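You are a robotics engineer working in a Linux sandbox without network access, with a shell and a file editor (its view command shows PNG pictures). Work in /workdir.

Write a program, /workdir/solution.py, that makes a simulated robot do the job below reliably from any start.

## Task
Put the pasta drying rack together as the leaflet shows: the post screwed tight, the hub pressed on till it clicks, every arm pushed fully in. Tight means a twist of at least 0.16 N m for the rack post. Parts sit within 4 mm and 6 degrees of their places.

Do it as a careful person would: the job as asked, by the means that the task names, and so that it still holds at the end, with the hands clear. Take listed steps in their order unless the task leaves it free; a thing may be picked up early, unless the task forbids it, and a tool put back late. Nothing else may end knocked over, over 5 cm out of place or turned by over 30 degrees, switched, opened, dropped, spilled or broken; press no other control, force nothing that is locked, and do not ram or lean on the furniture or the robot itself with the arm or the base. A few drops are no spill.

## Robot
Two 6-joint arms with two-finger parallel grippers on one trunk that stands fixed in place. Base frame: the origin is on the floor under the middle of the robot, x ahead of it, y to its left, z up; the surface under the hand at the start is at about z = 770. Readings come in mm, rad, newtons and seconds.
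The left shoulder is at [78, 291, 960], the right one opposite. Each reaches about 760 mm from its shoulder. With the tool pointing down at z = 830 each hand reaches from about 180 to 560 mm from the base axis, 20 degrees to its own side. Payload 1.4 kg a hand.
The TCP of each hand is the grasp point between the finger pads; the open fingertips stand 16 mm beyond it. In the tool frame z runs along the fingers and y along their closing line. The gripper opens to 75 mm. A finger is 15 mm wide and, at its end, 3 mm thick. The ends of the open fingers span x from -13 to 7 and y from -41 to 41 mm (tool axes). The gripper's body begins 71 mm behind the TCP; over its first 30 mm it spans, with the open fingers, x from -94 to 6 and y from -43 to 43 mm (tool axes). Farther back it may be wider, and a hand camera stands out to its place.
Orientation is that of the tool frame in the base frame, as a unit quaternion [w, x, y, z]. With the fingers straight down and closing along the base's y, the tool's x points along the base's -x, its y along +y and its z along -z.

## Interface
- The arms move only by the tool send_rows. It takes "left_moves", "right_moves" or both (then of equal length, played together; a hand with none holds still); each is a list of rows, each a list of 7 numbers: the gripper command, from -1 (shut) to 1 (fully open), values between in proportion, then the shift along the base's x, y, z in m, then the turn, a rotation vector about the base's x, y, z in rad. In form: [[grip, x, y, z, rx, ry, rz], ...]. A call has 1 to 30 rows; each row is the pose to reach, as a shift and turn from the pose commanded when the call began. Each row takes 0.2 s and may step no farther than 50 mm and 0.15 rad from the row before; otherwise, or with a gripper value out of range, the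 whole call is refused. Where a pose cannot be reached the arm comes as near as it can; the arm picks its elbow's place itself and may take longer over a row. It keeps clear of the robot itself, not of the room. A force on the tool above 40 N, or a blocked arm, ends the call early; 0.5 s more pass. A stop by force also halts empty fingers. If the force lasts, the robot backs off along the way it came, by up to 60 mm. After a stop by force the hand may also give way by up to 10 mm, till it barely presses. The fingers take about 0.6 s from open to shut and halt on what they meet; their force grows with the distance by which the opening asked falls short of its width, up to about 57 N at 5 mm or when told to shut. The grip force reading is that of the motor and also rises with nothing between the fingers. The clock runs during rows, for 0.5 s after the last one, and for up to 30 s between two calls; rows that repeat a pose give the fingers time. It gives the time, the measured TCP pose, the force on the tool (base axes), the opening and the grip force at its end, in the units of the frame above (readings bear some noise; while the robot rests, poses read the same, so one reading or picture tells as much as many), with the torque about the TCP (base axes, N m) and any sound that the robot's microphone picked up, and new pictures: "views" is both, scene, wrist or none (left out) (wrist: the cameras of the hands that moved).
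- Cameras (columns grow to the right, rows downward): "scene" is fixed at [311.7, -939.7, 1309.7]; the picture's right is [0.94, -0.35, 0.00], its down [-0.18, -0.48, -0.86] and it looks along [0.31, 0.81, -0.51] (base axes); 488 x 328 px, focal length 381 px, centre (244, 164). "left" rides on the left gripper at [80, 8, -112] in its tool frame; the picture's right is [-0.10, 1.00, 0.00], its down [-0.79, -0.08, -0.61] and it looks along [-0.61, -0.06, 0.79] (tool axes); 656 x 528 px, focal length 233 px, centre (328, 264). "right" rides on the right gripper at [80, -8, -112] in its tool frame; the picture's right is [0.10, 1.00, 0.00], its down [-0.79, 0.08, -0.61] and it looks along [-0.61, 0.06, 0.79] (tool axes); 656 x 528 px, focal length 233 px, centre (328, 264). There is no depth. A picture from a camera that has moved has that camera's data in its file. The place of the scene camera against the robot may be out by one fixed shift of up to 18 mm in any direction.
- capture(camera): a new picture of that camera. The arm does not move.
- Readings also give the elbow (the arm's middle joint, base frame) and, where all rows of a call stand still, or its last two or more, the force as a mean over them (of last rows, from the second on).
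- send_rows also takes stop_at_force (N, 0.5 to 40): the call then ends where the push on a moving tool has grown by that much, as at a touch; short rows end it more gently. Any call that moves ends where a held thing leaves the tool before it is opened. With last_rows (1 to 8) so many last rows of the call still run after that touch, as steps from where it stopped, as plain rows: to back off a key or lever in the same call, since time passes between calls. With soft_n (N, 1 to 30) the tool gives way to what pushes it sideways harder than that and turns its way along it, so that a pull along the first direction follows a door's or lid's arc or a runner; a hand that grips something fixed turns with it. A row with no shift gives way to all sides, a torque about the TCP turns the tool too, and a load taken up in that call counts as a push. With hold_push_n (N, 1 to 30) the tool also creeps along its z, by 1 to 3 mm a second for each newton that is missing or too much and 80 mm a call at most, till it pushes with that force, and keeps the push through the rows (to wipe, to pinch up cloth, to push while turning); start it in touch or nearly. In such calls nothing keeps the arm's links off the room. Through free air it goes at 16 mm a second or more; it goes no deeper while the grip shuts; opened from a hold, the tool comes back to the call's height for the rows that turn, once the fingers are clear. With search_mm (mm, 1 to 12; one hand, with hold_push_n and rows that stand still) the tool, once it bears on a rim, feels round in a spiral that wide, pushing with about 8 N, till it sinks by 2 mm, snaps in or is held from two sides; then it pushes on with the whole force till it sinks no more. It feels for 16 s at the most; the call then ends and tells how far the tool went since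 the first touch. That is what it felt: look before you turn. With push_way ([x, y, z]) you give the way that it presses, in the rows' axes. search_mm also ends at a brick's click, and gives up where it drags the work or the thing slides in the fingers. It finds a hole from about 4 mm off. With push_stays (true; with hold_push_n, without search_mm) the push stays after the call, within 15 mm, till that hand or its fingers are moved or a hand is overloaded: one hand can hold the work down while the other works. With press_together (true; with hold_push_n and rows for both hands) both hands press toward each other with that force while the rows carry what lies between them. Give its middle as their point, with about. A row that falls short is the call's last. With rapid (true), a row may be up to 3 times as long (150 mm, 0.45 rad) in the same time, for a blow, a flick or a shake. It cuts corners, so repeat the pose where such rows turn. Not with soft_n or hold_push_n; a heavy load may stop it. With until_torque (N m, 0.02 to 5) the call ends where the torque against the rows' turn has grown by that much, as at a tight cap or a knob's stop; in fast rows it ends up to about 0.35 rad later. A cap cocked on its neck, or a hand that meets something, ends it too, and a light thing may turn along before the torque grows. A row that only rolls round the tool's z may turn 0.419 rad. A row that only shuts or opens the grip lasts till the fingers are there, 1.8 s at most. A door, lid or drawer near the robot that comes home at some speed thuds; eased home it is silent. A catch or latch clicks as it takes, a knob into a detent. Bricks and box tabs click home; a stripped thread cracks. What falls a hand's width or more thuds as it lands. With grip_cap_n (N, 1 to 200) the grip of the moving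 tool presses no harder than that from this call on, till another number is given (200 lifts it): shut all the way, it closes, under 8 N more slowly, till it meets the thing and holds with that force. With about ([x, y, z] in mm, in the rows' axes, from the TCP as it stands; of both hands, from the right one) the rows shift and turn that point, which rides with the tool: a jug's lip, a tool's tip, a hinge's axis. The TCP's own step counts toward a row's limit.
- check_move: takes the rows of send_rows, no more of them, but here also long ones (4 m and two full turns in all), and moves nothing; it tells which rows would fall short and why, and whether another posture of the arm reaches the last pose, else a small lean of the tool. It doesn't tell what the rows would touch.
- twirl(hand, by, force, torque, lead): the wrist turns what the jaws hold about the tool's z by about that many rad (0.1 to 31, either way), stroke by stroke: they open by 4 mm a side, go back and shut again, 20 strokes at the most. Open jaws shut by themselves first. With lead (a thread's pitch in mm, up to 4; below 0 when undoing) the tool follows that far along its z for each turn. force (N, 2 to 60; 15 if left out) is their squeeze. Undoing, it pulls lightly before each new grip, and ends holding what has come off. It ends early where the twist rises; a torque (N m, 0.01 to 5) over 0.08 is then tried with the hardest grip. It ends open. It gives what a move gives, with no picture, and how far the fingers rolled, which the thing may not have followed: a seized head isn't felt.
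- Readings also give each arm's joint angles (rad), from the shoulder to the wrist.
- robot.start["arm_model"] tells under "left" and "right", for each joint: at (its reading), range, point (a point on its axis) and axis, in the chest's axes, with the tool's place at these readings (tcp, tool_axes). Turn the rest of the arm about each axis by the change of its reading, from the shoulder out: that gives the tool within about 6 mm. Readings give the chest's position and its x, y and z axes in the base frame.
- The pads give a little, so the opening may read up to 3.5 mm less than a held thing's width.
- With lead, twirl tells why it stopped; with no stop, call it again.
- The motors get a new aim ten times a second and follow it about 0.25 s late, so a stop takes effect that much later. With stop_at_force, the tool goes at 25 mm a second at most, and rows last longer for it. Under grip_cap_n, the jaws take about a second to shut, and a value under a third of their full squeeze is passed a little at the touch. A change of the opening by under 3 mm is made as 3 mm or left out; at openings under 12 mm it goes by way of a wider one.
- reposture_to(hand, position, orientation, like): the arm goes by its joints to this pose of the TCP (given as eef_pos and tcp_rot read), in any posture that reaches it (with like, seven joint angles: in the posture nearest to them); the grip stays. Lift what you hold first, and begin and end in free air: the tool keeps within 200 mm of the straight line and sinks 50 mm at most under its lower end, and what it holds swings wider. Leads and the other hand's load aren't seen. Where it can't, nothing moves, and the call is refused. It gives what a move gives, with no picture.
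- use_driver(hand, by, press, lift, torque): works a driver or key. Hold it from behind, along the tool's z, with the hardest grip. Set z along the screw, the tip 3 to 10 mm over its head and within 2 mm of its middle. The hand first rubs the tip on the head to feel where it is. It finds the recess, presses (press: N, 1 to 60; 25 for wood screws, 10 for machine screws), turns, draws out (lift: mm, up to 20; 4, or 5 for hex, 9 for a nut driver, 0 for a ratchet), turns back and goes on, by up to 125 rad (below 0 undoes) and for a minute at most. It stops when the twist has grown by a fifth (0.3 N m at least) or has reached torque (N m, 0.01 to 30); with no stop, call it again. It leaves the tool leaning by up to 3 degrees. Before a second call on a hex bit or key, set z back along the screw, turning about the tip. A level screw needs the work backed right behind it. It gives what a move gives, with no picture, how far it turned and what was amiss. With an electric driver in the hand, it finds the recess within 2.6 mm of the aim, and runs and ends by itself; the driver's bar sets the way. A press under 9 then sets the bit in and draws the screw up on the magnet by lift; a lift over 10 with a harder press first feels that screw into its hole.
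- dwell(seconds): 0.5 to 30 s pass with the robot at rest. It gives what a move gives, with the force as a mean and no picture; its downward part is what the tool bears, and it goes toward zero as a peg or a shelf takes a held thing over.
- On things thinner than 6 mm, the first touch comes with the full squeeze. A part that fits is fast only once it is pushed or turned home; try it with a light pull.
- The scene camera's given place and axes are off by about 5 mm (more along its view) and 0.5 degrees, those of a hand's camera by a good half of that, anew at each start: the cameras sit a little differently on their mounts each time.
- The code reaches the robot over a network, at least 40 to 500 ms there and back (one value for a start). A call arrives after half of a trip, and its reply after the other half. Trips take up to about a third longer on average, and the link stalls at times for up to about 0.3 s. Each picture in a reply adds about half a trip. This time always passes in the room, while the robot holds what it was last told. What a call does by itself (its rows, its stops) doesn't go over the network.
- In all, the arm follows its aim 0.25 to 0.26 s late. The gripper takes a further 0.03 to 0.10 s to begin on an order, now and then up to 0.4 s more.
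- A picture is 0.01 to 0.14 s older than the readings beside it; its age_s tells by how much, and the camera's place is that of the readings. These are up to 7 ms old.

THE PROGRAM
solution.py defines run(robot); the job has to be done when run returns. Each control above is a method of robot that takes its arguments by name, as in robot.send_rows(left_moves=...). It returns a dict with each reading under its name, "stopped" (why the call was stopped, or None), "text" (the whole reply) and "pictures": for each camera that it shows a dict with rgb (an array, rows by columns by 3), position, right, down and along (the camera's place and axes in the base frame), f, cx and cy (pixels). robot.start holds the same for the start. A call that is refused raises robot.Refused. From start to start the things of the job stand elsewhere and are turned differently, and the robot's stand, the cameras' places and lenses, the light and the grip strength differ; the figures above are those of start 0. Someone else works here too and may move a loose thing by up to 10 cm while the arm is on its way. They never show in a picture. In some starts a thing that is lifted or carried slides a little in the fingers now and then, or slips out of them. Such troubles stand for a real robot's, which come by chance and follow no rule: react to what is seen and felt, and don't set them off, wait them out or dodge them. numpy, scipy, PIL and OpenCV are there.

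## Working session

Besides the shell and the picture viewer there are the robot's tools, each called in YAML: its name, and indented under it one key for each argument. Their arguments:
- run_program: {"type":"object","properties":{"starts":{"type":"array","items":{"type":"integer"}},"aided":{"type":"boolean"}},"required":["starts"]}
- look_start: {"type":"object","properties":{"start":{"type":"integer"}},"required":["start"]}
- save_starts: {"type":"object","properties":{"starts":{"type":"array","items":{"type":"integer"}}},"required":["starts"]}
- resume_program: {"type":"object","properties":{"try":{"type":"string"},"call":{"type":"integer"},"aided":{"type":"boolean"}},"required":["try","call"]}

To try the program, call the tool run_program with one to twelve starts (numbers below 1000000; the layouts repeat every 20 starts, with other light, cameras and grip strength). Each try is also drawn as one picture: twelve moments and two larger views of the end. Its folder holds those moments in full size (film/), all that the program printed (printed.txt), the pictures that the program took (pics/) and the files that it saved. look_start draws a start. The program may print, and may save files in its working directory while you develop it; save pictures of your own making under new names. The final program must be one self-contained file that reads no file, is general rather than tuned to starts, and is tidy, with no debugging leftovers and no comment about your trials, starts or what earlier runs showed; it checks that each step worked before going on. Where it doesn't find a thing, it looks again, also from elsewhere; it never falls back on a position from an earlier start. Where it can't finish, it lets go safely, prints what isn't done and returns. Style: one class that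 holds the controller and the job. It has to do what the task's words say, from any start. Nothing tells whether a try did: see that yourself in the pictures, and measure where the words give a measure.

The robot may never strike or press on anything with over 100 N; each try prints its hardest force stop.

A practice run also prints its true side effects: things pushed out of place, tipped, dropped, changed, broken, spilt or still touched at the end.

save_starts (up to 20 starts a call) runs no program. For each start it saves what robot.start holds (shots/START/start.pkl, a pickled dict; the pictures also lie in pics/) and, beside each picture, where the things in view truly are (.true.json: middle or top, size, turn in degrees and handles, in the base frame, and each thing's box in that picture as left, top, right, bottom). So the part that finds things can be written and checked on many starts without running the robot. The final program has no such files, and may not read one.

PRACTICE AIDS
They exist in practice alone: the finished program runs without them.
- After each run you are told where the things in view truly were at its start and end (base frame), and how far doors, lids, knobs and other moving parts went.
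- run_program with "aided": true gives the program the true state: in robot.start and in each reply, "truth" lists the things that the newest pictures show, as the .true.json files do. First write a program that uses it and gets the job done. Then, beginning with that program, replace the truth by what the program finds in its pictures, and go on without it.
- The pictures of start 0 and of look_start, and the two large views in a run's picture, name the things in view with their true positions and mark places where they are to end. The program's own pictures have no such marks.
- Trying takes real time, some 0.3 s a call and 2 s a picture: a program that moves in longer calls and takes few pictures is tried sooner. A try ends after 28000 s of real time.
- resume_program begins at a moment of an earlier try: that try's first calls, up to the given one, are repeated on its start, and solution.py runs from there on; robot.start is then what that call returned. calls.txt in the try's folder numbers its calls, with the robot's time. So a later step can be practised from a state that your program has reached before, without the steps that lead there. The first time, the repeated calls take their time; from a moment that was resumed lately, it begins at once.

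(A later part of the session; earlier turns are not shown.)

run_program:
  starts: [1,17,22,24,25,26,27,28]

```text
start 1: the program ran to its end; ended at 1318 s after 563 calls; force stops 0; side effects: none; picture: runs/033_start1/film.png
truly, at the start (base frame, mm): rack arm middle [520.0, 109.0, 793.0], turned -90.0 degrees; rack arm middle [520.0, -391.0, 793.0], turned -90.0 degrees; rack arm middle [520.0, 154.0, 793.0], turned -90.0 degrees; rack arm middle [520.0, -436.0, 793.0], turned -90.0 degrees; rack arm middle [520.0, 199.0, 793.0], turned -90.0 degrees; rack arm middle [520.0, -481.0, 793.0], turned -90.0 degrees; rack arm middle [520.0, 244.0, 793.0], turned -90.0 degrees; rack arm middle [520.0, -526.0, 793.0], turned -90.0 degrees; rack post middle [553.0, -327.0, 801.0], turned -90.0 degrees; rack hub middle [510.0, 32.0, 806.0], turned -90.0 degrees; tea towel middle [514.0, 450.0, 771.0], its own corners [[719.0, 292.0, 771.0], [721.0, 593.0, 771.0], [318.0, 602.0, 771.0], [316.0, 300.0, 771.0]], 100% lying open
truly, at the end (base frame, mm): rack arm middle [474.0, -158.0, 1010.0], turned -3.0 degrees; rack arm middle [545.0, -135.0, 1010.0], turned 42.0 degrees; rack arm middle [577.0, -69.0, 1010.0], turned 87.0 degrees; rack arm middle [554.0, 1.0, 1010.0], turned 132.0 degrees; rack arm middle [490.0, 33.0, 1010.0], turned 176.0 degrees; rack arm middle [419.0, 10.0, 1010.0], turned -138.0 degrees; rack arm middle [386.0, -55.0, 1010.0], turned -93.0 degrees; rack arm middle [409.0, -125.0, 1010.0], turned -48.0 degrees; rack post middle [482.0, -62.0, 907.0], turned -91.0 degrees; rack hub middle [482.0, -62.0, 1027.0], turned 130.0 degrees; tea towel middle [514.0, 450.0, 771.0], its own corners [[719.0, 292.0,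 771.0], [721.0, 593.0, 771.0], [318.0, 602.0, 771.0], [316.0, 300.0, 771.0]], 100% lying open; green work board middle [570.0, -139.0, 783.0], turned -90.0 degrees; pasta rack foot middle [482.0, -62.0, 796.0], turned -118.0 degrees
truly, parts that move: tomato ketchup bottle flip lid turns from 0 (shut) to 150 (open) degrees: -0 at the start, -0 to -0 on the way, -0 at the end
0] slack [0.0] 
  [495] look lr x1  arm 8:0.90 e17/19 [0.7 -0.3 0.3 -0.2 -0.6 0] AT [6 -0.7 28.2] tilt [-1.3 0.1] foot:0.89 e105/106 [1.4 -1.2 0 0 0 -0.1] slack [0.8, 0.4] 
  [496] land r [-1 -1.8 -7.6]
  [497] land r [-1 -0.2 -1.8]
  [498] look lr x1  arm 8:0.89 e10/12 [0.1 0 -0.1 0 0 0] AT [2.1 -1.3 6] tilt [-0.3 0.3] foot:0.90 e121/121 [0 0.1 0 0 0 0] slack [0.7, 0.4] 
  [499] land r [-0.2 0.2 -0.1]
  [501] push 3:3.3 6:4.6
  [505] push 10:9.8 10:16.9 10:22.5 11:23.0
  [509] look lr x1  arm 8:0.91 e18/18 [3.3 0.2 0.5 0 1.7 0] AT [-0.5 -0.5 -20.8] tilt [2.6 0.5] foot:0.91 e95/95 [0.2 -0.1 0 0 0 0] slack [0.9, 0.4] 
== fit_arm call 509 t 1203.7 rack [480.89 -62.08 779.9]
  [513] look l x1  foot:0.84 e3/5 [0.9 -0.1 0 0 0 0.2] slack [0.5] 
  [516] stroke l -6->-81 got -82 twist -0.23 shift [8 11] moved [6 4] at [487 -59]
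  [517] look l x1  foot:0.88 e1/1 [0.7 -2.5 0 0 0 0.6] slack [1.0] 
  [520] look l x1  foot:0.79 e3/3 [0.4 2.5 0 0 0 -0.2] slack [0.4] 
  [521] land l [-1.1 0.4 -3.5]
  [522] land l [0.6 -0.3 -0.9]
  [525] stroke l -36->-48 got -50 twist -0.35 shift [3 7] moved [0 0] at [486 -59]
  [526] look l x1  foot:0.84 e0/0 [2 -2.2 0 0 0 5.8] slack [0.5] 
  [529] look r x4  arm 7:0.73 e12/15 [-4.3 -5.9 7.2 0.2 -0.9 -0.1] slack [0.3] 
  [530] land r [-2.9 0.1 -3]
  [531] look r x1  arm 7:0.87 e14/15 [-0.1 -0.5 0.5 0 0.1 0] slack [0.4] 
  [532] land r [-0.7 -0.4 0.9]
  [535] look r x1  arm 7:0.83 e12/12 [-0.2 -0.6 -0.2 -0.1 0 0] slack [0.0] 
  [537] look lr x1  arm 7:0.92 e18/20 [0.1 -0.1 -0.1 0 0 0] AT [5.7 -2.4 30.3] tilt [-0.8 0] foot:0.86 e102/104 [1 1.3 0 0 0 0] slack [0.5, 0.2] 
  [538] land r [-2.2 -1.2 -8]
  [539] land r [-0.6 -0.1 -0.6]
  [540] look lr x1  arm 7:0.94 e18/18 [-0.1 0.1 0.3 0.1 -0.1 0] AT [0.9 -0.9 6] tilt [-0.3 -0.1] foot:0.87 e119/120 [-0.3 0 0 0 0 0.1] slack [0.6, 0.1] 
  [541] land r [0.4 0.1 0.1]
  [543] push 3:3.3 6:3.9
  [550] push 10:14.2 10:18.6 10:20.0 11:21.0 11:21.9 12:23.0 12:23.4
  [554] look lr x1  arm 7:0.92 e15/17 [7.8 -0.5 0.4 0.3 1.3 0] AT [-0.4 -0.5 -20.7] tilt [2.4 0.4] foot:0.87 e90/91 [0.5 0.5 0 0 0 0] slack [0.8, 0.3] 
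== inspect call 554 t 1296.4 rack [483.27 -59.48 779.9]
  [559] look lr x1  foot:0.90 e106/107 [-0.7 1.8 0 0 0 -0.3] slack [0.8, 0.3] 
  [560] look lr x91  foot:0.91 e104/106 [-0.2 0.1 0 0 0 -0.1] arm 1:0.77 e8/10 [0.1 0.1 -0.5 -0.1 0 0] AT [-0.4 -1 -21.2] tilt [2.4 -0.3] arm 2:0.93 e9/9 [0.3 0.4 -0.6 -0.5 0.3 0] AT [-0.5 -1.1 -21.1] tilt [2.6 0.4] slack [0.5, 0.1] 
The rack is put together.

start 17: the program ran to its end; ended at 1124 s after 567 calls; force stops 0; side effects: none; picture: runs/033_start17/film.png
truly, at the start (base frame, mm): rack arm middle [520.0, 109.0, 793.0], turned -90.0 degrees; rack arm middle [520.0, -391.0, 793.0], turned -90.0 degrees; rack arm middle [520.0, 154.0, 793.0], turned -90.0 degrees; rack arm middle [520.0, -436.0, 793.0], turned -90.0 degrees; rack arm middle [520.0, 199.0, 793.0], turned -90.0 degrees; rack arm middle [520.0, -481.0, 793.0], turned -90.0 degrees; rack arm middle [520.0, 244.0, 793.0], turned -90.0 degrees; rack arm middle [520.0, -526.0, 793.0], turned -90.0 degrees; rack post middle [553.0, -327.0, 801.0], turned -90.0 degrees; rack hub middle [510.0, 32.0, 806.0], turned -90.0 degrees; tea towel middle [514.0, 450.0, 771.0], its own corners [[719.0, 292.0, 771.0], [721.0, 593.0, 771.0], [318.0, 602.0, 771.0], [316.0, 300.0, 771.0]], 100% lying open
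truly, at the end (base frame, mm): rack arm middle [472.0, -158.0, 1010.0], turned -3.0 degrees; rack arm middle [542.0, -134.0, 1010.0], turned 42.0 degrees; rack arm middle [575.0, -69.0, 1010.0], turned 87.0 degrees; rack arm middle [551.0, 1.0, 1010.0], turned 132.0 degrees; rack arm middle [486.0, 34.0, 1010.0], turned 177.0 degrees; rack arm middle [416.0, 11.0, 1010.0], turned -138.0 degrees; rack arm middle [383.0, -54.0, 1010.0], turned -93.0 degrees; rack arm middle [406.0, -125.0, 1010.0], turned -48.0 degrees; rack post middle [479.0, -62.0, 907.0], turned -89.0 degrees; rack hub middle [479.0, -62.0, 1027.0], turned 129.0 degrees; tea towel middle [514.0, 450.0, 771.0], its own corners [[719.0, 292.0, 771.0], [721.0, 593.0, 771.0], [318.0, 602.0, 771.0], [316.0, 300.0, 771.0]], 100% lying open; green work board middle [569.0, -139.0, 783.0], turned -90.0 degrees; pasta rack foot middle [479.0, -62.0, 796.0], turned -112.0 degrees
5 0.8 0] slack [0.0] 
  [496] look lr x1  arm 7:0.90 e14/16 [1.4 -0.3 1 -0.3 -1.4 0] AT [11.3 -0.5 28.2] tilt [-2.3 -0.5] foot:0.81 e105/106 [1.3 1.6 0 0 0 0.3] slack [0.9, 0.4] 
  [497] land r [0 0.3 -8.5]
  [498] land r [0.1 -1.8 1.8]
  [499] look lr x1  arm 7:0.92 e14/15 [-0.1 0.1 -0.1 0.1 0.1 0] AT [-2.4 1.8 5.8] tilt [0.4 0.1] foot:0.79 e119/124 [0.2 0 0 0 0 0] slack [0.8, 0.4] 
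  [500] land r [-0.6 -0.2 0.5]
  [502] push 3:3.2 6:3.8
  [507] push 10:6.8 10:11.9 10:18.5 11:22.5 11:22.4
  [511] look lr x1  arm 7:0.91 e17/18 [2.8 -0.2 0.9 0.6 1.7 0] AT [-0.5 -0.8 -20.1] tilt [2.5 0.1] foot:0.83 e91/96 [0.3 -0.5 0 0 0 0.1] slack [0.9, 0.4] 
== fit_arm call 511 t 1024.5 rack [481.59 -57.25 780.48]
  [515] look l x1  foot:0.80 e0/4 [-0.7 1.2 0 0 0 -0.1] slack [0.6] 
  [518] stroke l -11->-70 got -72 twist -0.20 shift [6 6] moved [4 0] at [486 -58]
  [519] look l x1  foot:0.83 e9/9 [3.3 -0.6 0 0 0 6.9] slack [0.7] 
  [522] look l x1  foot:0.80 e0/0 [-1.7 1.2 0 0 0 0.8] slack [0.5] 
  [525] stroke l -14->-49 got -52 twist -0.26 shift [4 6] moved [-1 -2] at [484 -60]
  [526] look l x1  foot:0.79 e0/2 [3.1 1.1 0 0 0 5.8] slack [0.5] 
  [529] look r x1  arm 8:0.91 e15/15 [-2.1 -3.1 6.7 -0.1 -0.3 0] slack [0.6] 
  [530] land r [-2.1 0.8 -2.7]
  [531] look r x1  arm 8:0.89 e15/15 [-0.2 -0.4 0 0.1 -0.1 0] slack [0.5] 
  [532] land r [0.5 -0.5 1.2]
  [535] look r x1  arm 8:0.84 e13/13 [-0.1 -0.3 0.1 -0.3 -0.5 0] slack [0.0] 
  [537] look lr x1  arm 8:0.91 e15/18 [0 0.1 -0.1 0.1 0 0] AT [8.6 -0.1 28.8] tilt [-0.9 -0.4] foot:0.82 e100/109 [-0.7 1.5 0 0 0 0] slack [0.6, 0.3] 
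  [538] land r [-0.6 -0.1 -7.7]
  [539] land r [0.3 -1 0.5]
  [540] look lr x1  arm 8:0.93 e22/22 [-0.2 0 0.5 0 0 0] AT [-0.3 0.2 6.3] tilt [-0.2 0.1] foot:0.82 e122/124 [-0.2 -0.4 0 0 0 0.1] slack [0.6, 0.4] 
  [541] land r [-1.5 -0.9 0.4]
  [545] push 3:1.2 6:1.8 8.5:2.3 10:11.7
  [554] push 10:16.1 10:17.2 10:18.0 11:19.1 11:19.6 12:20.7 12:21.5 13:22.4 13:22.7
  [558] look lr x4  arm 8:0.92 e16/18 [8 0.5 0.4 0.5 1.2 0] AT [-0.4 -0.6 -20.3] tilt [2.4 0.1] foot:0.85 e84/89 [0 0.4 0 0 0 0.1] slack [0.8, 0.3] 
== inspect call 558 t 1103.4 rack [480.51 -59.39 780.48]
  [563] look lr x1  foot:0.88 e107/108 [-1.4 0 0 0 0 -0.2] slack [0.5, 0.3] 
  [564] look lr x136  foot:0.89 e106/107 [-0.1 -0.1 0 0 0 -0.2] arm 1:0.76 e10/10 [0.1 0.2 0 -0.3 0.1 0] AT [-0.7 -0.8 -20.6] tilt [2.6 0.2] arm 2:0.88 e8/8 [-0.2 -0.6 -0.1 0.1 0 0] AT [-0.9 -0.5 -21.4] tilt [2.6 0] slack [0.4, 0.2] 
The rack is put together.

start 22: the program ran to its end; ended at 175 s after 62 calls; force stops 0; side effects: none; picture: runs/033_start22/film.png
truly, at the start (base frame, mm): rack arm middle [520.0, 109.0, 793.0], turned -90.0 degrees; rack arm middle [520.0, -391.0, 793.0], turned -90.0 degrees; rack arm middle [520.0, 154.0, 793.0], turned -90.0 degrees; rack arm middle [520.0, -436.0, 793.0], turned -90.0 degrees; rack arm middle [520.0, 199.0, 793.0], turned -90.0 degrees; rack arm middle [520.0, -481.0, 793.0], turned -90.0 degrees; rack arm middle [520.0, 244.0, 793.0], turned -90.0 degrees; rack arm middle [520.0, -526.0, 793.0], turned -90.0 degrees; rack post middle [553.0, -327.0, 801.0], turned -90.0 degrees; rack hub middle [510.0, 32.0, 806.0], turned -90.0 degrees; tea towel middle [514.0, 450.0, 771.0], its own corners [[719.0, 292.0, 771.0], [722.0, 593.0, 771.0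], [319.0, 602.0, 771.0], [316.0, 300.0, 771.0]], 100% lying open
truly, at the end (base frame, mm): rack arm middle [520.0, 108.0, 793.0], turned -90.0 degrees; rack arm middle [519.0, -392.0, 793.0], turned -90.0 degrees; rack arm middle [520.0, 153.0, 793.0], turned -90.0 degrees; rack arm middle [519.0, -437.0, 793.0], turned -90.0 degrees; rack arm middle [520.0, 198.0, 793.0], turned -90.0 degrees; rack arm middle [519.0, -482.0, 793.0], turned -90.0 degrees; rack arm middle [520.0, 243.0, 793.0], turned -90.0 degrees; rack arm middle [519.0, -527.0, 793.0], turned -90.0 degrees; rack post middle [624.0, -325.0, 799.0], turned -82.0 degrees; rack hub middle [509.0, 31.0, 806.0], turned -90.0 degrees; tea towel middle [514.0, 450.0, 771.0], its own corners [[719.0, 292.0, 771.0], [722.0, 593.0, 771.0], [319.0, 602.0, 771.0], [316.0, 300.0, 771.0]], 100% lying open; pasta rack foot middle [629.0, -224.0, 796.0], turned -56.0 degrees; green work board middle [569.0, -142.0, 783.0], turned -90.0 degrees
truly, parts that move: tomato ketchup bottle flip lid turns from 0 (shut) to 150 (open) degrees: -0 at the start, -0 to -0 on the way, -0 at the end
2 0.9 -1.1 -0.4 0.2 0] slack [0.1] 
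  [20] land r [-2.5 -0.3 -6.7]
  [21] land r [1.6 0.4 4.1]
  [22] land r [2.5 -0.5 4.9]
  [23] look r x1  post:0.94 e11/11 [0.1 0.1 0.5 0 0 0] slack [0.1] 
  [24] land r [-0.6 0.5 0.4]
  [27] look r x1  post:0.87 e11/11 [-0.2 0.6 -0.3 0.1 -0.2 0] slack [0.0] 
  [28] t=73.8 send_rows None ['heard: thud']
  [30] look lr x48  post:0.84 e1/8 [-10.5 0 -27.5 0.1 6.8 0] AT [1 -0.9 42.1] tilt [0.2 -0.3] foot:0.83 e108/117 [-2 -0.5 0 0 0 0] slack [0.1, 0.2] 
  [31] land r [2.3 1.2 26.2]
  [32] land r [2.3 1.7 35.8]
  [33] look lr x47  post:0.84 e1/8 [-3.1 0.1 1 0.3 6.1 0] AT [0 0.7 40] tilt [0.4 -0.6] foot:0.82 e108/117 [0 0.4 0 0 0 0] slack [0.1, 0.3] 
  [34] land r [1.1 -0.4 42.9]
  [38] push 1:-41.1 2:-40.7 3:-40.0 4:-39.0
  [41] land r [1.6 -0.6 35]
  [42] look lr x47  post:0.83 e1/8 [-2.9 0 0.5 0 6.1 0] AT [-0.2 0.7 39.4] tilt [0.4 -0.6] foot:0.83 e108/117 [-0.7 -0.3 0 0 0 0] slack [0.2, 0.2] 
    ['stand_post:1295', 'enter:1162', 'land:1639', 'land:819', '<genexpr>:819', 'reach:657'] call 42
Setback: the right hand cannot reach [650 -138 932].
== stand_post call 44 t 114.7 rack [636.82 -141.29 780.06]
  [47] look lr x18  post:0.48 e7/8 [-3.9 0.8 6.5 2.2 -4.3 0] AT [-9.3 8.4 30.8] tilt [-0.2 -2.3] foot:0.38 e43/113 [7.3 -2.6 0 0 0 0] slack [0.4, 0.1] 
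  [48] land r [-1.7 -0.6 -5.7]
  [49] land r [2 -2.2 -0.5]
  [50] look lr x64  post:0.47 e15/23 [0.2 0.1 44.2 -0.1 0 0] AT [0.5 -1 42] tilt [1 0.9] foot:0.33 e37/108 [-1 -0.4 0 0 0 0] slack [0.3, 0.3] LOST
    ['stand_post:1295', 'enter:1159', 'confirm:936'] call 50
Setback: the foot is not seen where it should be.
== stand_post call 59 t 165.3 rack [641.75 -220.37 780.06]
  [61] look r x64  post:0.70 e10/13 [-0.5 0.6 37.6 -3.4 1.3 0] slack [0.0] 
    ['stand_post:1293', 'carrier:1288', 'fetch:1070', 'grasp:1062', 'land_within:836', 'land:1639', 'land:819', '<genexpr>:819', 'reach:657'] call 61
Setback: the right hand cannot reach [572 -328 816].
== stand_post call 62 t 175.1 rack [641.75 -220.37 780.06]
    ['stand_post:1293', 'carrier:1286'] call 62
Setback: no hand can take the post as it lies.
== stand_post call 62 t 175.1 rack [641.75 -220.37 780.06]
    ['stand_post:1293', 'carrier:1286'] call 62
Setback: no hand can take the post as it lies.
== stand_post call 62 t 175.1 rack [641.75 -220.37 780.06]
    ['stand_post:1293', 'carrier:1286'] call 62
Setback: no hand can take the post as it lies.
Not fitted: post, hub, arm 1, arm 2, arm 3, arm 4, arm 5, arm 6, arm 7, arm 8.

start 24: the program ran to its end; ended at 1139 s after 523 calls; force stops 0; side effects: none; picture: runs/033_start24/film.png
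truly, at the start (base frame, mm): rack arm middle [520.0, 109.0, 793.0], turned -90.0 degrees; rack arm middle [520.0, -391.0, 793.0], turned -90.0 degrees; rack arm middle [520.0, 154.0, 793.0], turned -90.0 degrees; rack arm middle [520.0, -436.0, 793.0], turned -90.0 degrees; rack arm middle [520.0, 199.0, 793.0], turned -90.0 degrees; rack arm middle [520.0, -481.0, 793.0], turned -90.0 degrees; rack arm middle [520.0, 244.0, 793.0], turned -90.0 degrees; rack arm middle [520.0, -526.0, 793.0], turned -90.0 degrees; rack post middle [553.0, -327.0, 801.0], turned -90.0 degrees; rack hub middle [510.0, 32.0, 806.0], turned -90.0 degrees; tea towel middle [514.0, 450.0, 771.0], its own corners [[719.0, 292.0, 771.0], [721.0, 593.0, 771.0], [318.0, 602.0, 771.0], [316.0, 300.0, 771.0]], 100% lying open
truly, at the end (base frame, mm): rack arm middle [471.0, -150.0, 1010.0], turned -1.0 degrees; rack arm middle [541.0, -124.0, 1010.0], turned 44.0 degrees; rack arm middle [571.0, -58.0, 1010.0], turned 89.0 degrees; rack arm middle [546.0, 11.0, 1010.0], turned 134.0 degrees; rack arm middle [480.0, 43.0, 1010.0], turned 179.0 degrees; rack arm middle [410.0, 17.0, 1010.0], turned -136.0 degrees; rack arm middle [380.0, -49.0, 1010.0], turned -91.0 degrees; rack arm middle [405.0, -119.0, 1010.0], turned -46.0 degrees; rack post middle [475.0, -54.0, 907.0], turned -65.0 degrees; rack hub middle [475.0, -54.0, 1027.0], turned 131.0 degrees; tea towel middle [514.0, 450.0, 771.0], its own corners [[719.0, 292.0, 771.0], [721.0, 593.0, 771.0], [318.0, 602.0, 771.0], [316.0, 300.0, 771.0]], 100% lying open; green work board middle [569.0, -139.0, 783.0], turned -90.0 degrees; pasta rack foot middle [476.0, -54.0, 796.0], turned -89.0 degrees
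57] look r x1  arm 7:0.76 e12/14 [-0.4 0.2 -0.8 0 1.1 0] slack [0.0] 
  [459] look lr x1  arm 7:0.82 e15/19 [1.8 -0.2 0.4 -0.2 -1.4 0] AT [10.1 -0.2 25.3] tilt [-2.1 0.2] foot:0.89 e102/105 [-2.3 -3.6 0 0 0 -0.1] slack [1.0, 0.5] 
  [460] land r [-0.6 -1.8 -8]
  [461] land r [0 -0.6 -0.5]
  [462] look lr x1  arm 7:0.86 e13/15 [-0.1 0 -1.1 0 0.4 0] AT [-0.4 0 4.7] tilt [0.4 -0.1] foot:0.90 e115/120 [0.3 -0.2 0 0 0 0.1] slack [1.0, 0.4] 
  [463] land r [0.4 0.1 0.2]
  [465] push 3:3.4 6:5.3
  [469] push 10:12.8 10:22.0 10:23.2 11:23.4
  [473] look lr x1  arm 7:0.89 e16/17 [5.5 -0.5 1.4 0.3 1.7 0] AT [-0.5 -0.1 -20.3] tilt [2.6 0.2] foot:0.91 e100/105 [0 -0.8 0 0 0 0.2] slack [1.3, 0.4] 
== fit_arm call 473 t 1036.6 rack [479.78 -57.73 779.79]
  [477] look l x1  foot:0.80 e0/0 [0.3 0.5 0 0 0 0.3] slack [0.5] 
  [480] stroke l -6->-75 got -77 twist -0.38 shift [6 11] moved [2 7] at [482 -50]
  [481] look l x3  foot:0.87 e0/0 [-5.2 1 0 0 0 12.9] slack [0.9] 
  [484] look l x1  foot:0.80 e0/0 [0.1 -0.7 0 0 0 -0.1] slack [0.5] 
  [487] stroke l -19->-48 got -50 twist -0.48 shift [5 -1] moved [-1 -4] at [480 -50]
  [488] look l x1  foot:0.79 e0/0 [-1.2 -0.6 0 0 0 6.1] slack [0.6] 
  [491] look r x1  arm 8:0.91 e15/15 [-0.7 0.3 5.6 -0.5 0.2 0] slack [0.2] 
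  [492] land r [-0.3 -1.5 -1.1]
  [493] look r x1  arm 8:0.85 e13/15 [-0.1 -0.2 0 0.1 0 0] slack [0.1] 
  [494] land r [-0.2 0 -0.4]
  [497] look r x1  arm 8:0.77 e12/14 [-1.4 0.2 -0.5 0.3 1.5 0] slack [0.0] 
  [499] look lr x1  arm 8:0.90 e17/20 [1.6 -0.1 -0.1 -0.1 -1.6 0] AT [10.3 0.5 26.5] tilt [-2.3 0] foot:0.82 e98/105 [2 -1 0 0 0 0.2] slack [0.8, 0.4] 
  [500] land r [0.1 -1.6 -7.5]
  [501] land r [-0.3 0 -0.7]
  [502] look lr x1  arm 8:0.89 e17/22 [0.1 0 0.7 -0.1 0.1 0] AT [0.6 -1 6.2] tilt [0 0.4] foot:0.82 e118/120 [0.1 0.3 0 0 0 0] slack [0.8, 0.4] 
  [503] land r [-1.2 -0.7 -0.3]
  [506] push 3:2.2 6:3.0 8.5:6.1
  [510] push 10:12.7 10:20.0 10:21.9 11:22.0
  [514] look lr x1  arm 8:0.89 e14/17 [2.4 -0.4 -0.5 -0.1 1.9 0] AT [-0.6 -0.6 -20.5] tilt [2.4 0.4] foot:0.85 e102/109 [0.7 -1.1 0 0 0 0] slack [0.9, 0.4] 
== inspect call 514 t 1117.8 rack [477.94 -51.52 779.79]
  [519] look lr x1  foot:0.89 e109/111 [-0.1 0.5 0 0 0 -0.1] slack [0.9, 0.5] 
  [520] look lr x91  foot:0.90 e109/111 [0.2 0.2 0 0 0 -0.1] arm 1:0.83 e8/10 [0.2 0.4 -0.3 -0.4 0.1 0] AT [-0.6 -0.8 -20.4] tilt [2.6 0.2] arm 2:0.89 e8/8 [-0.3 0 -0.7 -0.1 -0.1 0] AT [-0.7 -0.7 -20.9] tilt [2.4 -0.1] slack [0.5, 0.2] 
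The rack is put together.

start 25: the program ran to its end; ended at 1076 s after 535 calls; force stops 0; side effects: none; picture: runs/033_start25/film.png
truly, at the start (base frame, mm): rack arm middle [520.0, 109.0, 793.0], turned -90.0 degrees; rack arm middle [520.0, -391.0, 793.0], turned -90.0 degrees; rack arm middle [520.0, 154.0, 793.0], turned -90.0 degrees; rack arm middle [520.0, -436.0, 793.0], turned -90.0 degrees; rack arm middle [520.0, 199.0, 793.0], turned -90.0 degrees; rack arm middle [520.0, -481.0, 793.0], turned -90.0 degrees; rack arm middle [520.0, 244.0, 793.0], turned -90.0 degrees; rack arm middle [520.0, -526.0, 793.0], turned -90.0 degrees; rack post middle [553.0, -327.0, 801.0], turned -90.0 degrees; rack hub middle [510.0, 32.0, 806.0], turned -90.0 degrees; tea towel middle [514.0, 450.0, 771.0], its own corners [[719.0, 292.0, 771.0], [721.0, 593.0, 771.0], [318.0, 602.0, 771.0], [316.0, 300.0, 771.0]], 100% lying open
truly, at the end (base frame, mm): rack arm middle [460.0, -156.0, 1010.0], turned -10.0 degrees; rack arm middle [533.0, -139.0, 1010.0], turned 37.0 degrees; rack arm middle [571.0, -79.0, 1010.0], turned 81.0 degrees; rack arm middle [555.0, -5.0, 1010.0], turned 127.0 degrees; rack arm middle [494.0, 33.0, 1010.0], turned 171.0 degrees; rack arm middle [421.0, 17.0, 1010.0], turned -143.0 degrees; rack arm middle [383.0, -44.0, 1010.0], turned -99.0 degrees; rack arm middle [399.0, -117.0, 1010.0], turned -53.0 degrees; rack post middle [477.0, -61.0, 907.0], turned -64.0 degrees; rack hub middle [477.0, -61.0, 1027.0], turned 169.0 degrees; tea towel middle [514.0, 450.0, 771.0], its own corners [[719.0, 292.0, 771.0], [721.0, 593.0, 771.0], [318.0, 602.0, 771.0], [316.0, 300.0, 771.0]], 100% lying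 open; green work board middle [570.0, -139.0, 783.0], turned -90.0 degrees; pasta rack foot middle [477.0, -61.0, 796.0], turned -87.0 degrees
.7]
  [469] look r x1  arm 8:0.78 e11/13 [-0.8 -0.2 -1.9 0.3 1.2 0] slack [0.0] 
  [471] look lr x1  arm 8:0.86 e15/17 [1.2 -0.1 1.7 -0.2 -1.5 0] AT [10.2 1 26.8] tilt [-2.4 0] foot:0.78 e103/104 [2.7 2.2 0 0 0 -0.2] slack [0.4, 0.3] 
  [472] land r [0.2 0 -6.5]
  [473] land r [-0.2 1 -0.2]
  [474] look lr x1  arm 8:0.91 e12/13 [0 0.1 -0.1 0 0 0] AT [1 -1.4 4.4] tilt [-0.4 0.3] foot:0.83 e116/118 [0.3 0.2 0 0 0 0] slack [0.4, 0.3] 
  [475] land r [0.1 0.7 0.6]
  [477] push 3:3.3 6:4.3
  [481] push 10:10.9 10:19.4 10:22.7 11:22.7
  [485] look lr x1  arm 8:0.91 e17/18 [4.5 -0.1 0.8 0 1.5 0] AT [-0.7 -0.4 -20.2] tilt [2.5 0.4] foot:0.82 e100/101 [0.3 0.8 0 0 0 0] slack [0.5, 0.2] 
== fit_arm call 485 t 980.3 rack [482.96 -60.09 780.88]
  [489] look l x1  foot:0.73 e0/0 [-2.2 0.6 0 0 0 0.4] slack [0.3] 
  [492] stroke l -6->-75 got -77 twist -0.25 shift [4 8] moved [0 3] at [485 -58]
  [493] look l x1  foot:0.84 e0/1 [3.1 1 0 0 0 1.4] slack [0.7] 
  [496] look l x1  foot:0.73 e4/4 [-2 0.2 0 0 0 -0.4] slack [0.3] 
  [497] land l [-1.8 1.1 -2.6]
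  [500] stroke l -30->-48 got -50 twist -0.38 shift [5 5] moved [-1 1] at [483 -56]
  [501] look l x1  foot:0.84 e0/0 [0 1.2 0 0 0 0.3] slack [0.4] 
  [504] look r x1  arm 7:0.89 e15/15 [-1.1 -0.1 4.3 -0.6 -0.1 0] slack [0.3] 
  [505] land r [1.1 1.2 -0.6]
  [506] look r x1  arm 7:0.88 e15/15 [-0.1 -0.1 0.1 0.1 -0.1 0] slack [0.3] 
  [507] land r [-0.1 1.3 0]
  [510] look r x1  arm 7:0.72 e10/13 [-1 -0.6 -1.4 0.3 0.8 0] slack [0.0] 
  [512] look lr x1  arm 7:0.83 e16/18 [1.3 -0.1 0.5 -0.1 -1.1 0] AT [9.3 0.2 26.5] tilt [-2 -0.1] foot:0.77 e97/103 [-2.6 2.5 0 0 0 -0.3] slack [0.4, 0.3] 
  [513] land r [-0.7 1.6 -7]
  [514] land r [-0.7 -0.8 0.1]
  [515] look lr x1  arm 7:0.92 e14/14 [0 0 -0.1 0 0.1 0] AT [-0.4 0 6] tilt [0.2 0.2] foot:0.81 e109/118 [0 0.3 0 0 0 0] slack [0.4, 0.3] 
  [516] land r [-0.1 -1.4 -1.1]
  [518] push 3:1.7 6:3.5
  [522] push 10:12.9 10:21.1 10:22.7 11:22.9
  [526] look lr x1  arm 7:0.90 e14/17 [2.6 -0.1 0.1 0.1 2.1 0] AT [-0.5 -0.2 -20.9] tilt [2.3 0.6] foot:0.84 e111/117 [-0.9 0.4 0 0 0 -0.1] slack [0.5, 0.2] 
== inspect call 526 t 1055.3 rack [479.43 -60.09 780.88]
  [531] look lr x1  foot:0.86 e130/130 [-1.3 0.5 0 0 0 -0.3] slack [0.4, 0.5] 
  [532] look lr x136  foot:0.86 e129/129 [0.2 -0.2 0 0 0 0] arm 1:0.65 e9/9 [0.1 0.2 -0.3 -0.2 0.2 0] AT [-1 -0.6 -21] tilt [2.7 0.1] arm 2:0.90 e9/9 [0.5 0.1 -0.5 -0.5 0.2 0] AT [-0.7 -1.3 -21.1] tilt [2.7 0.4] slack [0.3, 0.3] 
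The rack is put together.

start 26: the program ran to its end; ended at 1152 s after 564 calls; force stops 0; side effects: none; picture: runs/033_start26/film.png
truly, at the start (base frame, mm): rack arm middle [520.0, 109.0, 793.0], turned -90.0 degrees; rack arm middle [520.0, -391.0, 793.0], turned -90.0 degrees; rack arm middle [520.0, 154.0, 793.0], turned -90.0 degrees; rack arm middle [520.0, -436.0, 793.0], turned -90.0 degrees; rack arm middle [520.0, 199.0, 793.0], turned -90.0 degrees; rack arm middle [520.0, -481.0, 793.0], turned -90.0 degrees; rack arm middle [520.0, 244.0, 793.0], turned -90.0 degrees; rack arm middle [520.0, -526.0, 793.0], turned -90.0 degrees; rack post middle [553.0, -327.0, 801.0], turned -90.0 degrees; rack hub middle [510.0, 32.0, 806.0], turned -90.0 degrees; tea towel middle [514.0, 450.0, 771.0], its own corners [[719.0, 292.0, 771.0], [722.0, 593.0, 771.0], [319.0, 602.0, 771.0], [316.0, 300.0, 771.0]], 100% lying open
truly, at the end (base frame, mm): rack arm middle [464.0, -158.0, 1010.0], turned -5.0 degrees; rack arm middle [536.0, -136.0, 1010.0], turned 42.0 degrees; rack arm middle [570.0, -71.0, 1010.0], turned 86.0 degrees; rack arm middle [547.0, 0.0, 1010.0], turned 132.0 degrees; rack arm middle [482.0, 33.0, 1010.0], turned 176.0 degrees; rack arm middle [411.0, 10.0, 1010.0], turned -138.0 degrees; rack arm middle [378.0, -54.0, 1010.0], turned -94.0 degrees; rack arm middle [400.0, -125.0, 1010.0], turned -48.0 degrees; rack post middle [474.0, -63.0, 907.0], turned -29.0 degrees; rack hub middle [474.0, -63.0, 1027.0], turned 174.0 degrees; tea towel middle [514.0, 450.0, 771.0], its own corners [[719.0, 292.0, 771.0], [722.0, 593.0, 771.0], [319.0, 602.0, 771.0], [316.0, 300.0, 771.0]], 100% lying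 open; pasta rack foot middle [474.0, -63.0, 796.0], turned -53.0 degrees; green work board middle [570.0, -140.0, 783.0], turned -90.0 degrees
8 -0.6 -0.7 0.4 0.6 0] slack [0.0] 
  [498] look lr x1  arm 7:0.88 e16/18 [0.4 -0.2 0.4 -0.2 -0.6 0] AT [7.9 3.2 30.3] tilt [-1.4 -0.1] foot:0.79 e104/105 [0.2 0 0 0 0 -0.1] slack [0.5, 0.2] 
  [499] land r [-1.9 -0.3 -6]
  [500] land r [1.6 0.7 -1]
  [501] look lr x1  arm 7:0.92 e12/12 [0 0 0.1 -0.1 0 0] AT [0.4 -0.6 4.2] tilt [0 0.3] foot:0.81 e120/121 [-0.5 -0.1 0 0 0 0] slack [0.5, 0.2] 
  [502] land r [-1.6 -1.4 -0.9]
  [505] push 3:0.7 6:3.0 8.5:9.9
  [509] push 10:19.9 10:21.9 10:22.0 11:22.1
  [513] look lr x1  arm 7:0.92 e17/18 [3.6 0.4 0.4 -0.1 1.9 0] AT [-0.7 -0.6 -20] tilt [2.3 0.6] foot:0.83 e108/109 [0.3 0.3 0 0 0 0] slack [0.5, 0.3] 
== fit_arm call 513 t 1051.3 rack [481.72 -56.63 779.86]
  [517] look l x1  foot:0.76 e0/8 [-0.9 1.4 0 0 0 -0.3] slack [0.1] 
  [520] stroke l -0->-80 got -82 twist -0.17 shift [6 5] moved [1 -4] at [484 -61]
  [521] look l x1  foot:0.84 e4/4 [2.9 0.4 0 0 0 2] slack [0.6] 
  [524] look l x14  foot:0.67 e5/5 [-3.8 0.3 0 0 0 0.1] slack [0.2] 
  [525] land l [-1.8 1.4 -5.9]
  [526] land l [1.6 -0.2 0.6]
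  [529] stroke l -39->-49 got -53 twist -0.47 shift [5 10] moved [-4 -2] at [481 -64]
  [530] look l x1  foot:0.72 e0/0 [0.8 0.9 0 0 0 7.1] slack [0.2] 
  [533] look r x1  arm 8:0.90 e14/15 [-1.8 -1 6.2 -0.1 -0.6 0] slack [0.4] 
  [534] land r [-0.3 -0.1 -0.4]
  [535] look r x1  arm 8:0.89 e16/16 [-0.1 -0.2 0 0 -0.1 0] slack [0.3] 
  [536] land r [-0.3 -0.2 0.8]
  [539] look r x1  arm 8:0.84 e13/13 [0.2 -0.8 -0.3 0 -0.3 0] slack [0.0] 
  [541] look lr x1  arm 8:0.91 e25/28 [0.1 -0.1 -0.4 0 0 0] AT [5.6 4.2 26.6] tilt [-1.1 -0.3] foot:0.80 e105/109 [-0.4 2.4 0 0 0 -0.2] slack [0.2, 0.3] 
  [542] land r [0.3 -0.4 -6.3]
  [543] land r [-1.5 0 -0.4]
  [544] look lr x1  arm 8:0.92 e21/22 [0 0 0.1 0 0 0] AT [0.2 0.5 6.8] tilt [-0.1 -0.4] foot:0.81 e117/121 [0.2 -0.2 0 0 0 0] slack [0.2, 0.3] 
  [545] land r [-1.1 0 -0.9]
  [547] push 3:3.0 6:4.8
  [551] push 10:13.0 10:22.1 10:22.8 11:22.9
  [555] look lr x1  arm 8:0.91 e15/18 [6.2 0.4 0.6 0.4 1.5 0] AT [-0.5 -0.3 -20.6] tilt [2.5 0.3] foot:0.82 e92/95 [-0.4 0.9 0 0 0 0.1] slack [0.2, 0.3] 
== inspect call 555 t 1131.8 rack [477.48 -65.76 779.86]
  [560] look lr x1  foot:0.87 e105/106 [0.5 0.3 0 0 0 -0.1] slack [0.2, 0.3] 
  [561] look lr x92  foot:0.88 e106/106 [0.2 -0.4 0 0 0 0] arm 1:0.67 e10/10 [-0.1 0 0.3 -0.1 0.2 0] AT [-1.1 -0.5 -21] tilt [2.6 0.4] arm 2:0.75 e3/5 [0.1 0 -32.2 0.1 0 0] AT [-1.9 -0.2 -52.7] tilt [2.5 0.4] slack [0.2, 0.3] 
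The rack is put together.

start 27: the program ran to its end; ended at 1144 s after 531 calls; force stops 0; side effects: none; picture: runs/033_start27/film.png
truly, at the start (base frame, mm): rack arm middle [520.0, 109.0, 793.0], turned -90.0 degrees; rack arm middle [520.0, -391.0, 793.0], turned -90.0 degrees; rack arm middle [520.0, 154.0, 793.0], turned -90.0 degrees; rack arm middle [520.0, -436.0, 793.0], turned -90.0 degrees; rack arm middle [520.0, 199.0, 793.0], turned -90.0 degrees; rack arm middle [520.0, -481.0, 793.0], turned -90.0 degrees; rack arm middle [520.0, 244.0, 793.0], turned -90.0 degrees; rack arm middle [520.0, -526.0, 793.0], turned -90.0 degrees; rack post middle [553.0, -327.0, 801.0], turned -90.0 degrees; rack hub middle [510.0, 32.0, 806.0], turned -90.0 degrees; tea towel middle [514.0, 450.0, 771.0], its own corners [[719.0, 292.0, 771.0], [722.0, 593.0, 771.0], [319.0, 602.0, 771.0], [316.0, 300.0, 771.0]], 100% lying open
truly, at the end (base frame, mm): rack arm middle [480.0, -168.0, 1010.0], turned -3.0 degrees; rack arm middle [551.0, -145.0, 1010.0], turned 42.0 degrees; rack arm middle [583.0, -80.0, 1010.0], turned 87.0 degrees; rack arm middle [560.0, -10.0, 1010.0], turned 132.0 degrees; rack arm middle [496.0, 23.0, 1010.0], turned 176.0 degrees; rack arm middle [425.0, 0.0, 1010.0], turned -138.0 degrees; rack arm middle [392.0, -65.0, 1010.0], turned -93.0 degrees; rack arm middle [415.0, -135.0, 1010.0], turned -48.0 degrees; rack post middle [488.0, -73.0, 907.0], turned 134.0 degrees; rack hub middle [488.0, -73.0, 1027.0], turned 130.0 degrees; tea towel middle [514.0, 450.0, 771.0], its own corners [[719.0, 292.0, 771.0], [722.0, 593.0, 771.0], [319.0, 602.0, 771.0], [316.0, 300.0, 771.0]], 100% lying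 open; pasta rack foot middle [488.0, -73.0, 796.0], turned 111.0 degrees; green work board middle [569.0, -140.0, 783.0], turned -90.0 degrees
truly, parts that move: pepper mill top turns from 0 (shut) to 360 (open) degrees: -0 at the start, -0 to -0 on the way, -0 at the end
ck [0.0] 
  [460] look lr x1  arm 7:0.87 e17/20 [0 0.1 -0.4 0 0.2 0] AT [5.5 2 26] tilt [-0.5 -0.6] foot:0.81 e102/105 [0.9 -1.6 0 0 0 0.1] slack [0.8, 0.6] 
  [461] land r [-0.1 -1.1 -7.6]
  [462] land r [-0.4 -0.5 1.2]
  [463] look lr x1  arm 7:0.86 e11/13 [0 0 -0.1 0 0 0] AT [-2.2 -0.1 5.7] tilt [0.1 -0.1] foot:0.82 e115/119 [0.2 0.3 0 0 0 0] slack [0.9, 0.5] 
  [464] land r [-0.6 0.5 -0.6]
  [466] push 3:2.7 6:6.8
  [470] push 10:18.1 10:23.1 10:23.4 11:23.6
  [474] look lr x1  arm 7:0.89 e10/13 [5.1 0.5 0.4 -0.2 1.8 0] AT [-0.9 -0.4 -21] tilt [2.6 0.2] foot:0.87 e98/102 [0.5 -0.7 0 0 0 -0.2] slack [0.8, 0.5] 
== fit_arm call 474 t 1030.8 rack [492.71 -68.72 778.94]
  [478] look l x1  foot:0.83 e0/0 [0.2 -0.1 0 0 0 -0.3] slack [0.2] 
  [481] stroke l -6->-80 got -83 twist -0.20 shift [5 5] moved [1 -4] at [494 -73]
  [482] look l x1  foot:0.85 e0/0 [-0.3 0.6 0 0 0 3.2] slack [0.8] 
  [485] look l x1  foot:0.81 e0/0 [0.5 -1.9 0 0 0 0] slack [0.4] 
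  [486] land l [-1.4 1 -3.8]
  [487] land l [-0.3 -0.1 -0.7]
  [490] stroke l -34->-48 got -51 twist -0.40 shift [5 9] moved [1 3] at [494 -70]
  [491] look l x3  foot:0.81 e0/0 [1.3 -1.6 0 0 0 7.6] slack [0.4] 
  [494] look r x47  arm 8:0.90 e15/15 [-4.8 -4.6 3.6 -0.3 -0.4 0] slack [0.5] 
  [495] land r [-1.5 -0.1 -3.1]
  [496] look r x1  arm 8:0.89 e15/15 [-0.1 -0.2 -0.2 0 0 0] slack [0.4] 
  [497] land r [0.8 0.4 1.1]
  [500] look r x1  arm 8:0.83 e13/13 [0.8 -0.5 -1.1 0.2 -0.3 0] slack [0.0] 
  [502] look lr x1  arm 8:0.89 e18/20 [-0.6 0.1 0.3 0 0.4 0] AT [4.1 2.1 25.8] tilt [-0.3 -0.4] foot:0.86 e107/107 [2.8 0.4 0 0 0 0] slack [0.6, 0.5] 
  [503] land r [0.1 -1.1 -7.2]
  [504] land r [0.5 0.4 1.1]
  [505] look lr x1  arm 8:0.91 e19/21 [0 0.1 0.2 0.1 -0.1 0] AT [-2.3 0.5 4.8] tilt [0.1 -0.5] foot:0.86 e120/121 [0 0 0 0 0 0.1] slack [0.7, 0.3] 
  [506] land r [-0.5 0.3 0]
  [508] push 3:3.4 6:4.6
  [517] push 10:16.6 10:18.4 10:19.5 11:20.6 11:21.4 12:22.2 12:23.1 13:24.0 13:24.2
  [521] look lr x1  arm 8:0.93 e15/17 [8.2 -1.2 1 -0.2 1.2 0] AT [-0.5 0 -20.4] tilt [2.5 0.2] foot:0.88 e95/95 [0.2 0.7 0 0 0 0] slack [0.7, 0.5] 
== inspect call 521 t 1120.6 rack [490.43 -72.6 778.94]
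  [526] look lr x1  foot:0.91 e104/106 [-0.3 0.9 0 0 0 -0.2] slack [0.5, 0.4] 
  [527] look lr x136  foot:0.91 e104/107 [0 -0.1 0 0 0 0] arm 1:0.93 e10/10 [0.3 0 -0.8 -0.2 0.1 0] AT [-0.6 -0.9 -21.4] tilt [2.7 0.3] arm 2:0.88 e8/8 [-0.2 -0.1 0 -0.3 0 0] AT [-0.9 -1 -21.2] tilt [2.5 0.2] slack [0.5, 0.4] 
The rack is put together.

start 28: the program ran to its end; ended at 1181 s after 538 calls; force stops 0; side effects: none; picture: runs/033_start28/film.png
truly, at the start (base frame, mm): rack arm middle [520.0, 109.0, 793.0], turned -90.0 degrees; rack arm middle [520.0, -391.0, 793.0], turned -90.0 degrees; rack arm middle [520.0, 154.0, 793.0], turned -90.0 degrees; rack arm middle [520.0, -436.0, 793.0], turned -90.0 degrees; rack arm middle [520.0, 199.0, 793.0], turned -90.0 degrees; rack arm middle [520.0, -481.0, 793.0], turned -90.0 degrees; rack arm middle [520.0, 244.0, 793.0], turned -90.0 degrees; rack arm middle [520.0, -526.0, 793.0], turned -90.0 degrees; rack post middle [553.0, -327.0, 801.0], turned -90.0 degrees; rack hub middle [510.0, 32.0, 806.0], turned -90.0 degrees; tea towel middle [514.0, 450.0, 771.0], its own corners [[719.0, 292.0, 771.0], [721.0, 593.0, 771.0], [318.0, 602.0, 771.0], [316.0, 300.0, 771.0]], 100% lying open
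truly, at the end (base frame, mm): rack arm middle [468.0, -150.0, 1010.0], turned -3.0 degrees; rack arm middle [538.0, -126.0, 1010.0], turned 42.0 degrees; rack arm middle [572.0, -62.0, 1010.0], turned 86.0 degrees; rack arm middle [548.0, 9.0, 1010.0], turned 132.0 degrees; rack arm middle [484.0, 42.0, 1010.0], turned 176.0 degrees; rack arm middle [413.0, 19.0, 1010.0], turned -138.0 degrees; rack arm middle [380.0, -46.0, 1010.0], turned -93.0 degrees; rack arm middle [403.0, -117.0, 1010.0], turned -48.0 degrees; rack post middle [476.0, -54.0, 907.0], turned -164.0 degrees; rack hub middle [476.0, -54.0, 1027.0], turned 129.0 degrees; tea towel middle [514.0, 450.0, 771.0], its own corners [[719.0, 292.0, 771.0], [721.0, 593.0, 771.0], [318.0, 602.0, 771.0], [316.0, 300.0, 771.0]], 100% lying open; green work board middle [570.0, -139.0, 783.0], turned -90.0 degrees; pasta rack foot middle [476.0, -54.0, 796.0], turned 172.0 degrees
truly, parts that move: tomato ketchup bottle flip lid turns from 0 (shut) to 150 (open) degrees: -0 at the start, -0 to -0 on the way, -0 at the end
 0.1 0] slack [0.0] 
  [472] look lr x1  arm 7:0.89 e17/19 [0.1 -0.3 0.3 -0.3 -0.6 0] AT [6.5 0.4 26.8] tilt [-1.4 0] foot:0.84 e105/108 [-3.4 1.5 0 0 0 0] slack [0.6, 0.4] 
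  [473] land r [-0.5 -1.6 -7.4]
  [474] land r [-0.2 0.4 -0.3]
  [475] look lr x1  arm 7:0.91 e21/22 [-0.1 0 0.2 0 -0.1 0] AT [-0.4 -0.5 5.3] tilt [0 -0.2] foot:0.85 e119/122 [0 -0.1 0 0 0 0] slack [0.6, 0.4] 
  [476] land r [0.1 0.6 0.1]
  [477] push 3:4.0
  [481] push 10:11.7 10:21.1 10:21.9 11:22.2
  [485] look lr x1  arm 7:0.90 e18/18 [7.4 -0.2 0.9 -0.1 1.3 0] AT [-0.9 -1 -19.7] tilt [2.5 0.5] foot:0.87 e97/98 [-1 -0.2 0 0 0 0.1] slack [0.8, 0.4] 
== fit_arm call 485 t 1072.2 rack [480.2 -60.02 780.27]
  [489] look l x1  foot:0.77 e6/6 [1.3 -0.5 0 0 0 0.3] slack [0.6] 
  [490] land l [-1.7 0.4 -3.5]
  [491] land l [1.2 0.2 -0.1]
  [494] stroke l -0->-81 got -82 twist -0.30 shift [5 10] moved [2 2] at [482 -57]
  [495] look l x3  foot:0.74 e0/0 [1.2 3.8 0 0 0 13.3] slack [0.7] 
  [498] look l x1  foot:0.75 e0/0 [0.6 -1.7 0 0 0 0.2] slack [0.4] 
  [501] stroke l -25->-49 got -51 twist -0.44 shift [2 5] moved [-2 -1] at [482 -55]
  [502] look l x1  foot:0.76 e0/0 [-2.3 1.8 0 0 0 5.7] slack [0.3] 
  [505] look r x1  arm 8:0.91 e15/15 [-0.9 -0.7 1.3 0.6 -1 0] slack [0.1] 
  [506] land r [-1.2 -0.1 -3.6]
  [507] look r x1  arm 8:0.87 e14/15 [-0.1 -0.3 -0.6 0.1 -0.2 0] slack [0.3] 
  [508] land r [-0.2 1 -0.7]
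  [511] look r x1  arm 8:0.82 e13/13 [-0.4 -0.9 0.4 0.1 -0.2 0] slack [0.0] 
  [513] look lr x1  arm 8:0.87 e18/20 [0.5 -0.1 -0.5 -0.1 -0.2 0] AT [7.3 2 28.2] tilt [-1.1 0.4] foot:0.84 e107/107 [-1.4 -1.6 0 0 0 -0.3] slack [0.4, 0.3] 
  [514] land r [-0.6 -1 -7.4]
  [515] land r [0.1 0 -0.5]
  [516] look lr x1  arm 8:0.89 e22/22 [-0.1 0 0.2 -0.1 0 0] AT [-0.5 0.3 5.8] tilt [0.2 0.2] foot:0.86 e120/122 [0.3 0.3 0 0 0 0] slack [0.4, 0.3] 
  [517] land r [-0.9 -1 0.3]
  [520] push 3:1.8 6:2.7 8.5:7.0
  [524] push 10:14.4 10:21.7 10:22.0 11:22.2
  [528] look lr x1  arm 8:0.93 e18/18 [3.5 -0.6 -0.6 -0.1 2.1 0] AT [-0.2 -0.2 -20.6] tilt [2.4 0.5] foot:0.88 e95/97 [-0.3 -1 0 0 0 0.1] slack [0.4, 0.2] 
== inspect call 528 t 1159.4 rack [478.26 -55.25 780.27]
  [533] look lr x1  foot:0.92 e97/97 [0.7 -0.6 0 0 0 -0.2] slack [0.3, 0.3] 
  [534] look lr x137  foot:0.92 e98/98 [0.1 0.2 0 0 0 0] arm 1:0.82 e7/8 [-0.2 -0.6 -0.5 0.2 -0.1 0] AT [-0.6 -0.5 -21.6] tilt [2.3 -0.1] arm 2:0.92 e10/10 [0.3 -0.2 -0.2 0 0.2 0] AT [-0.6 -0.5 -20.3] tilt [2.6 -0.3] slack [0.3, 0.3] 
The rack is put together.
```

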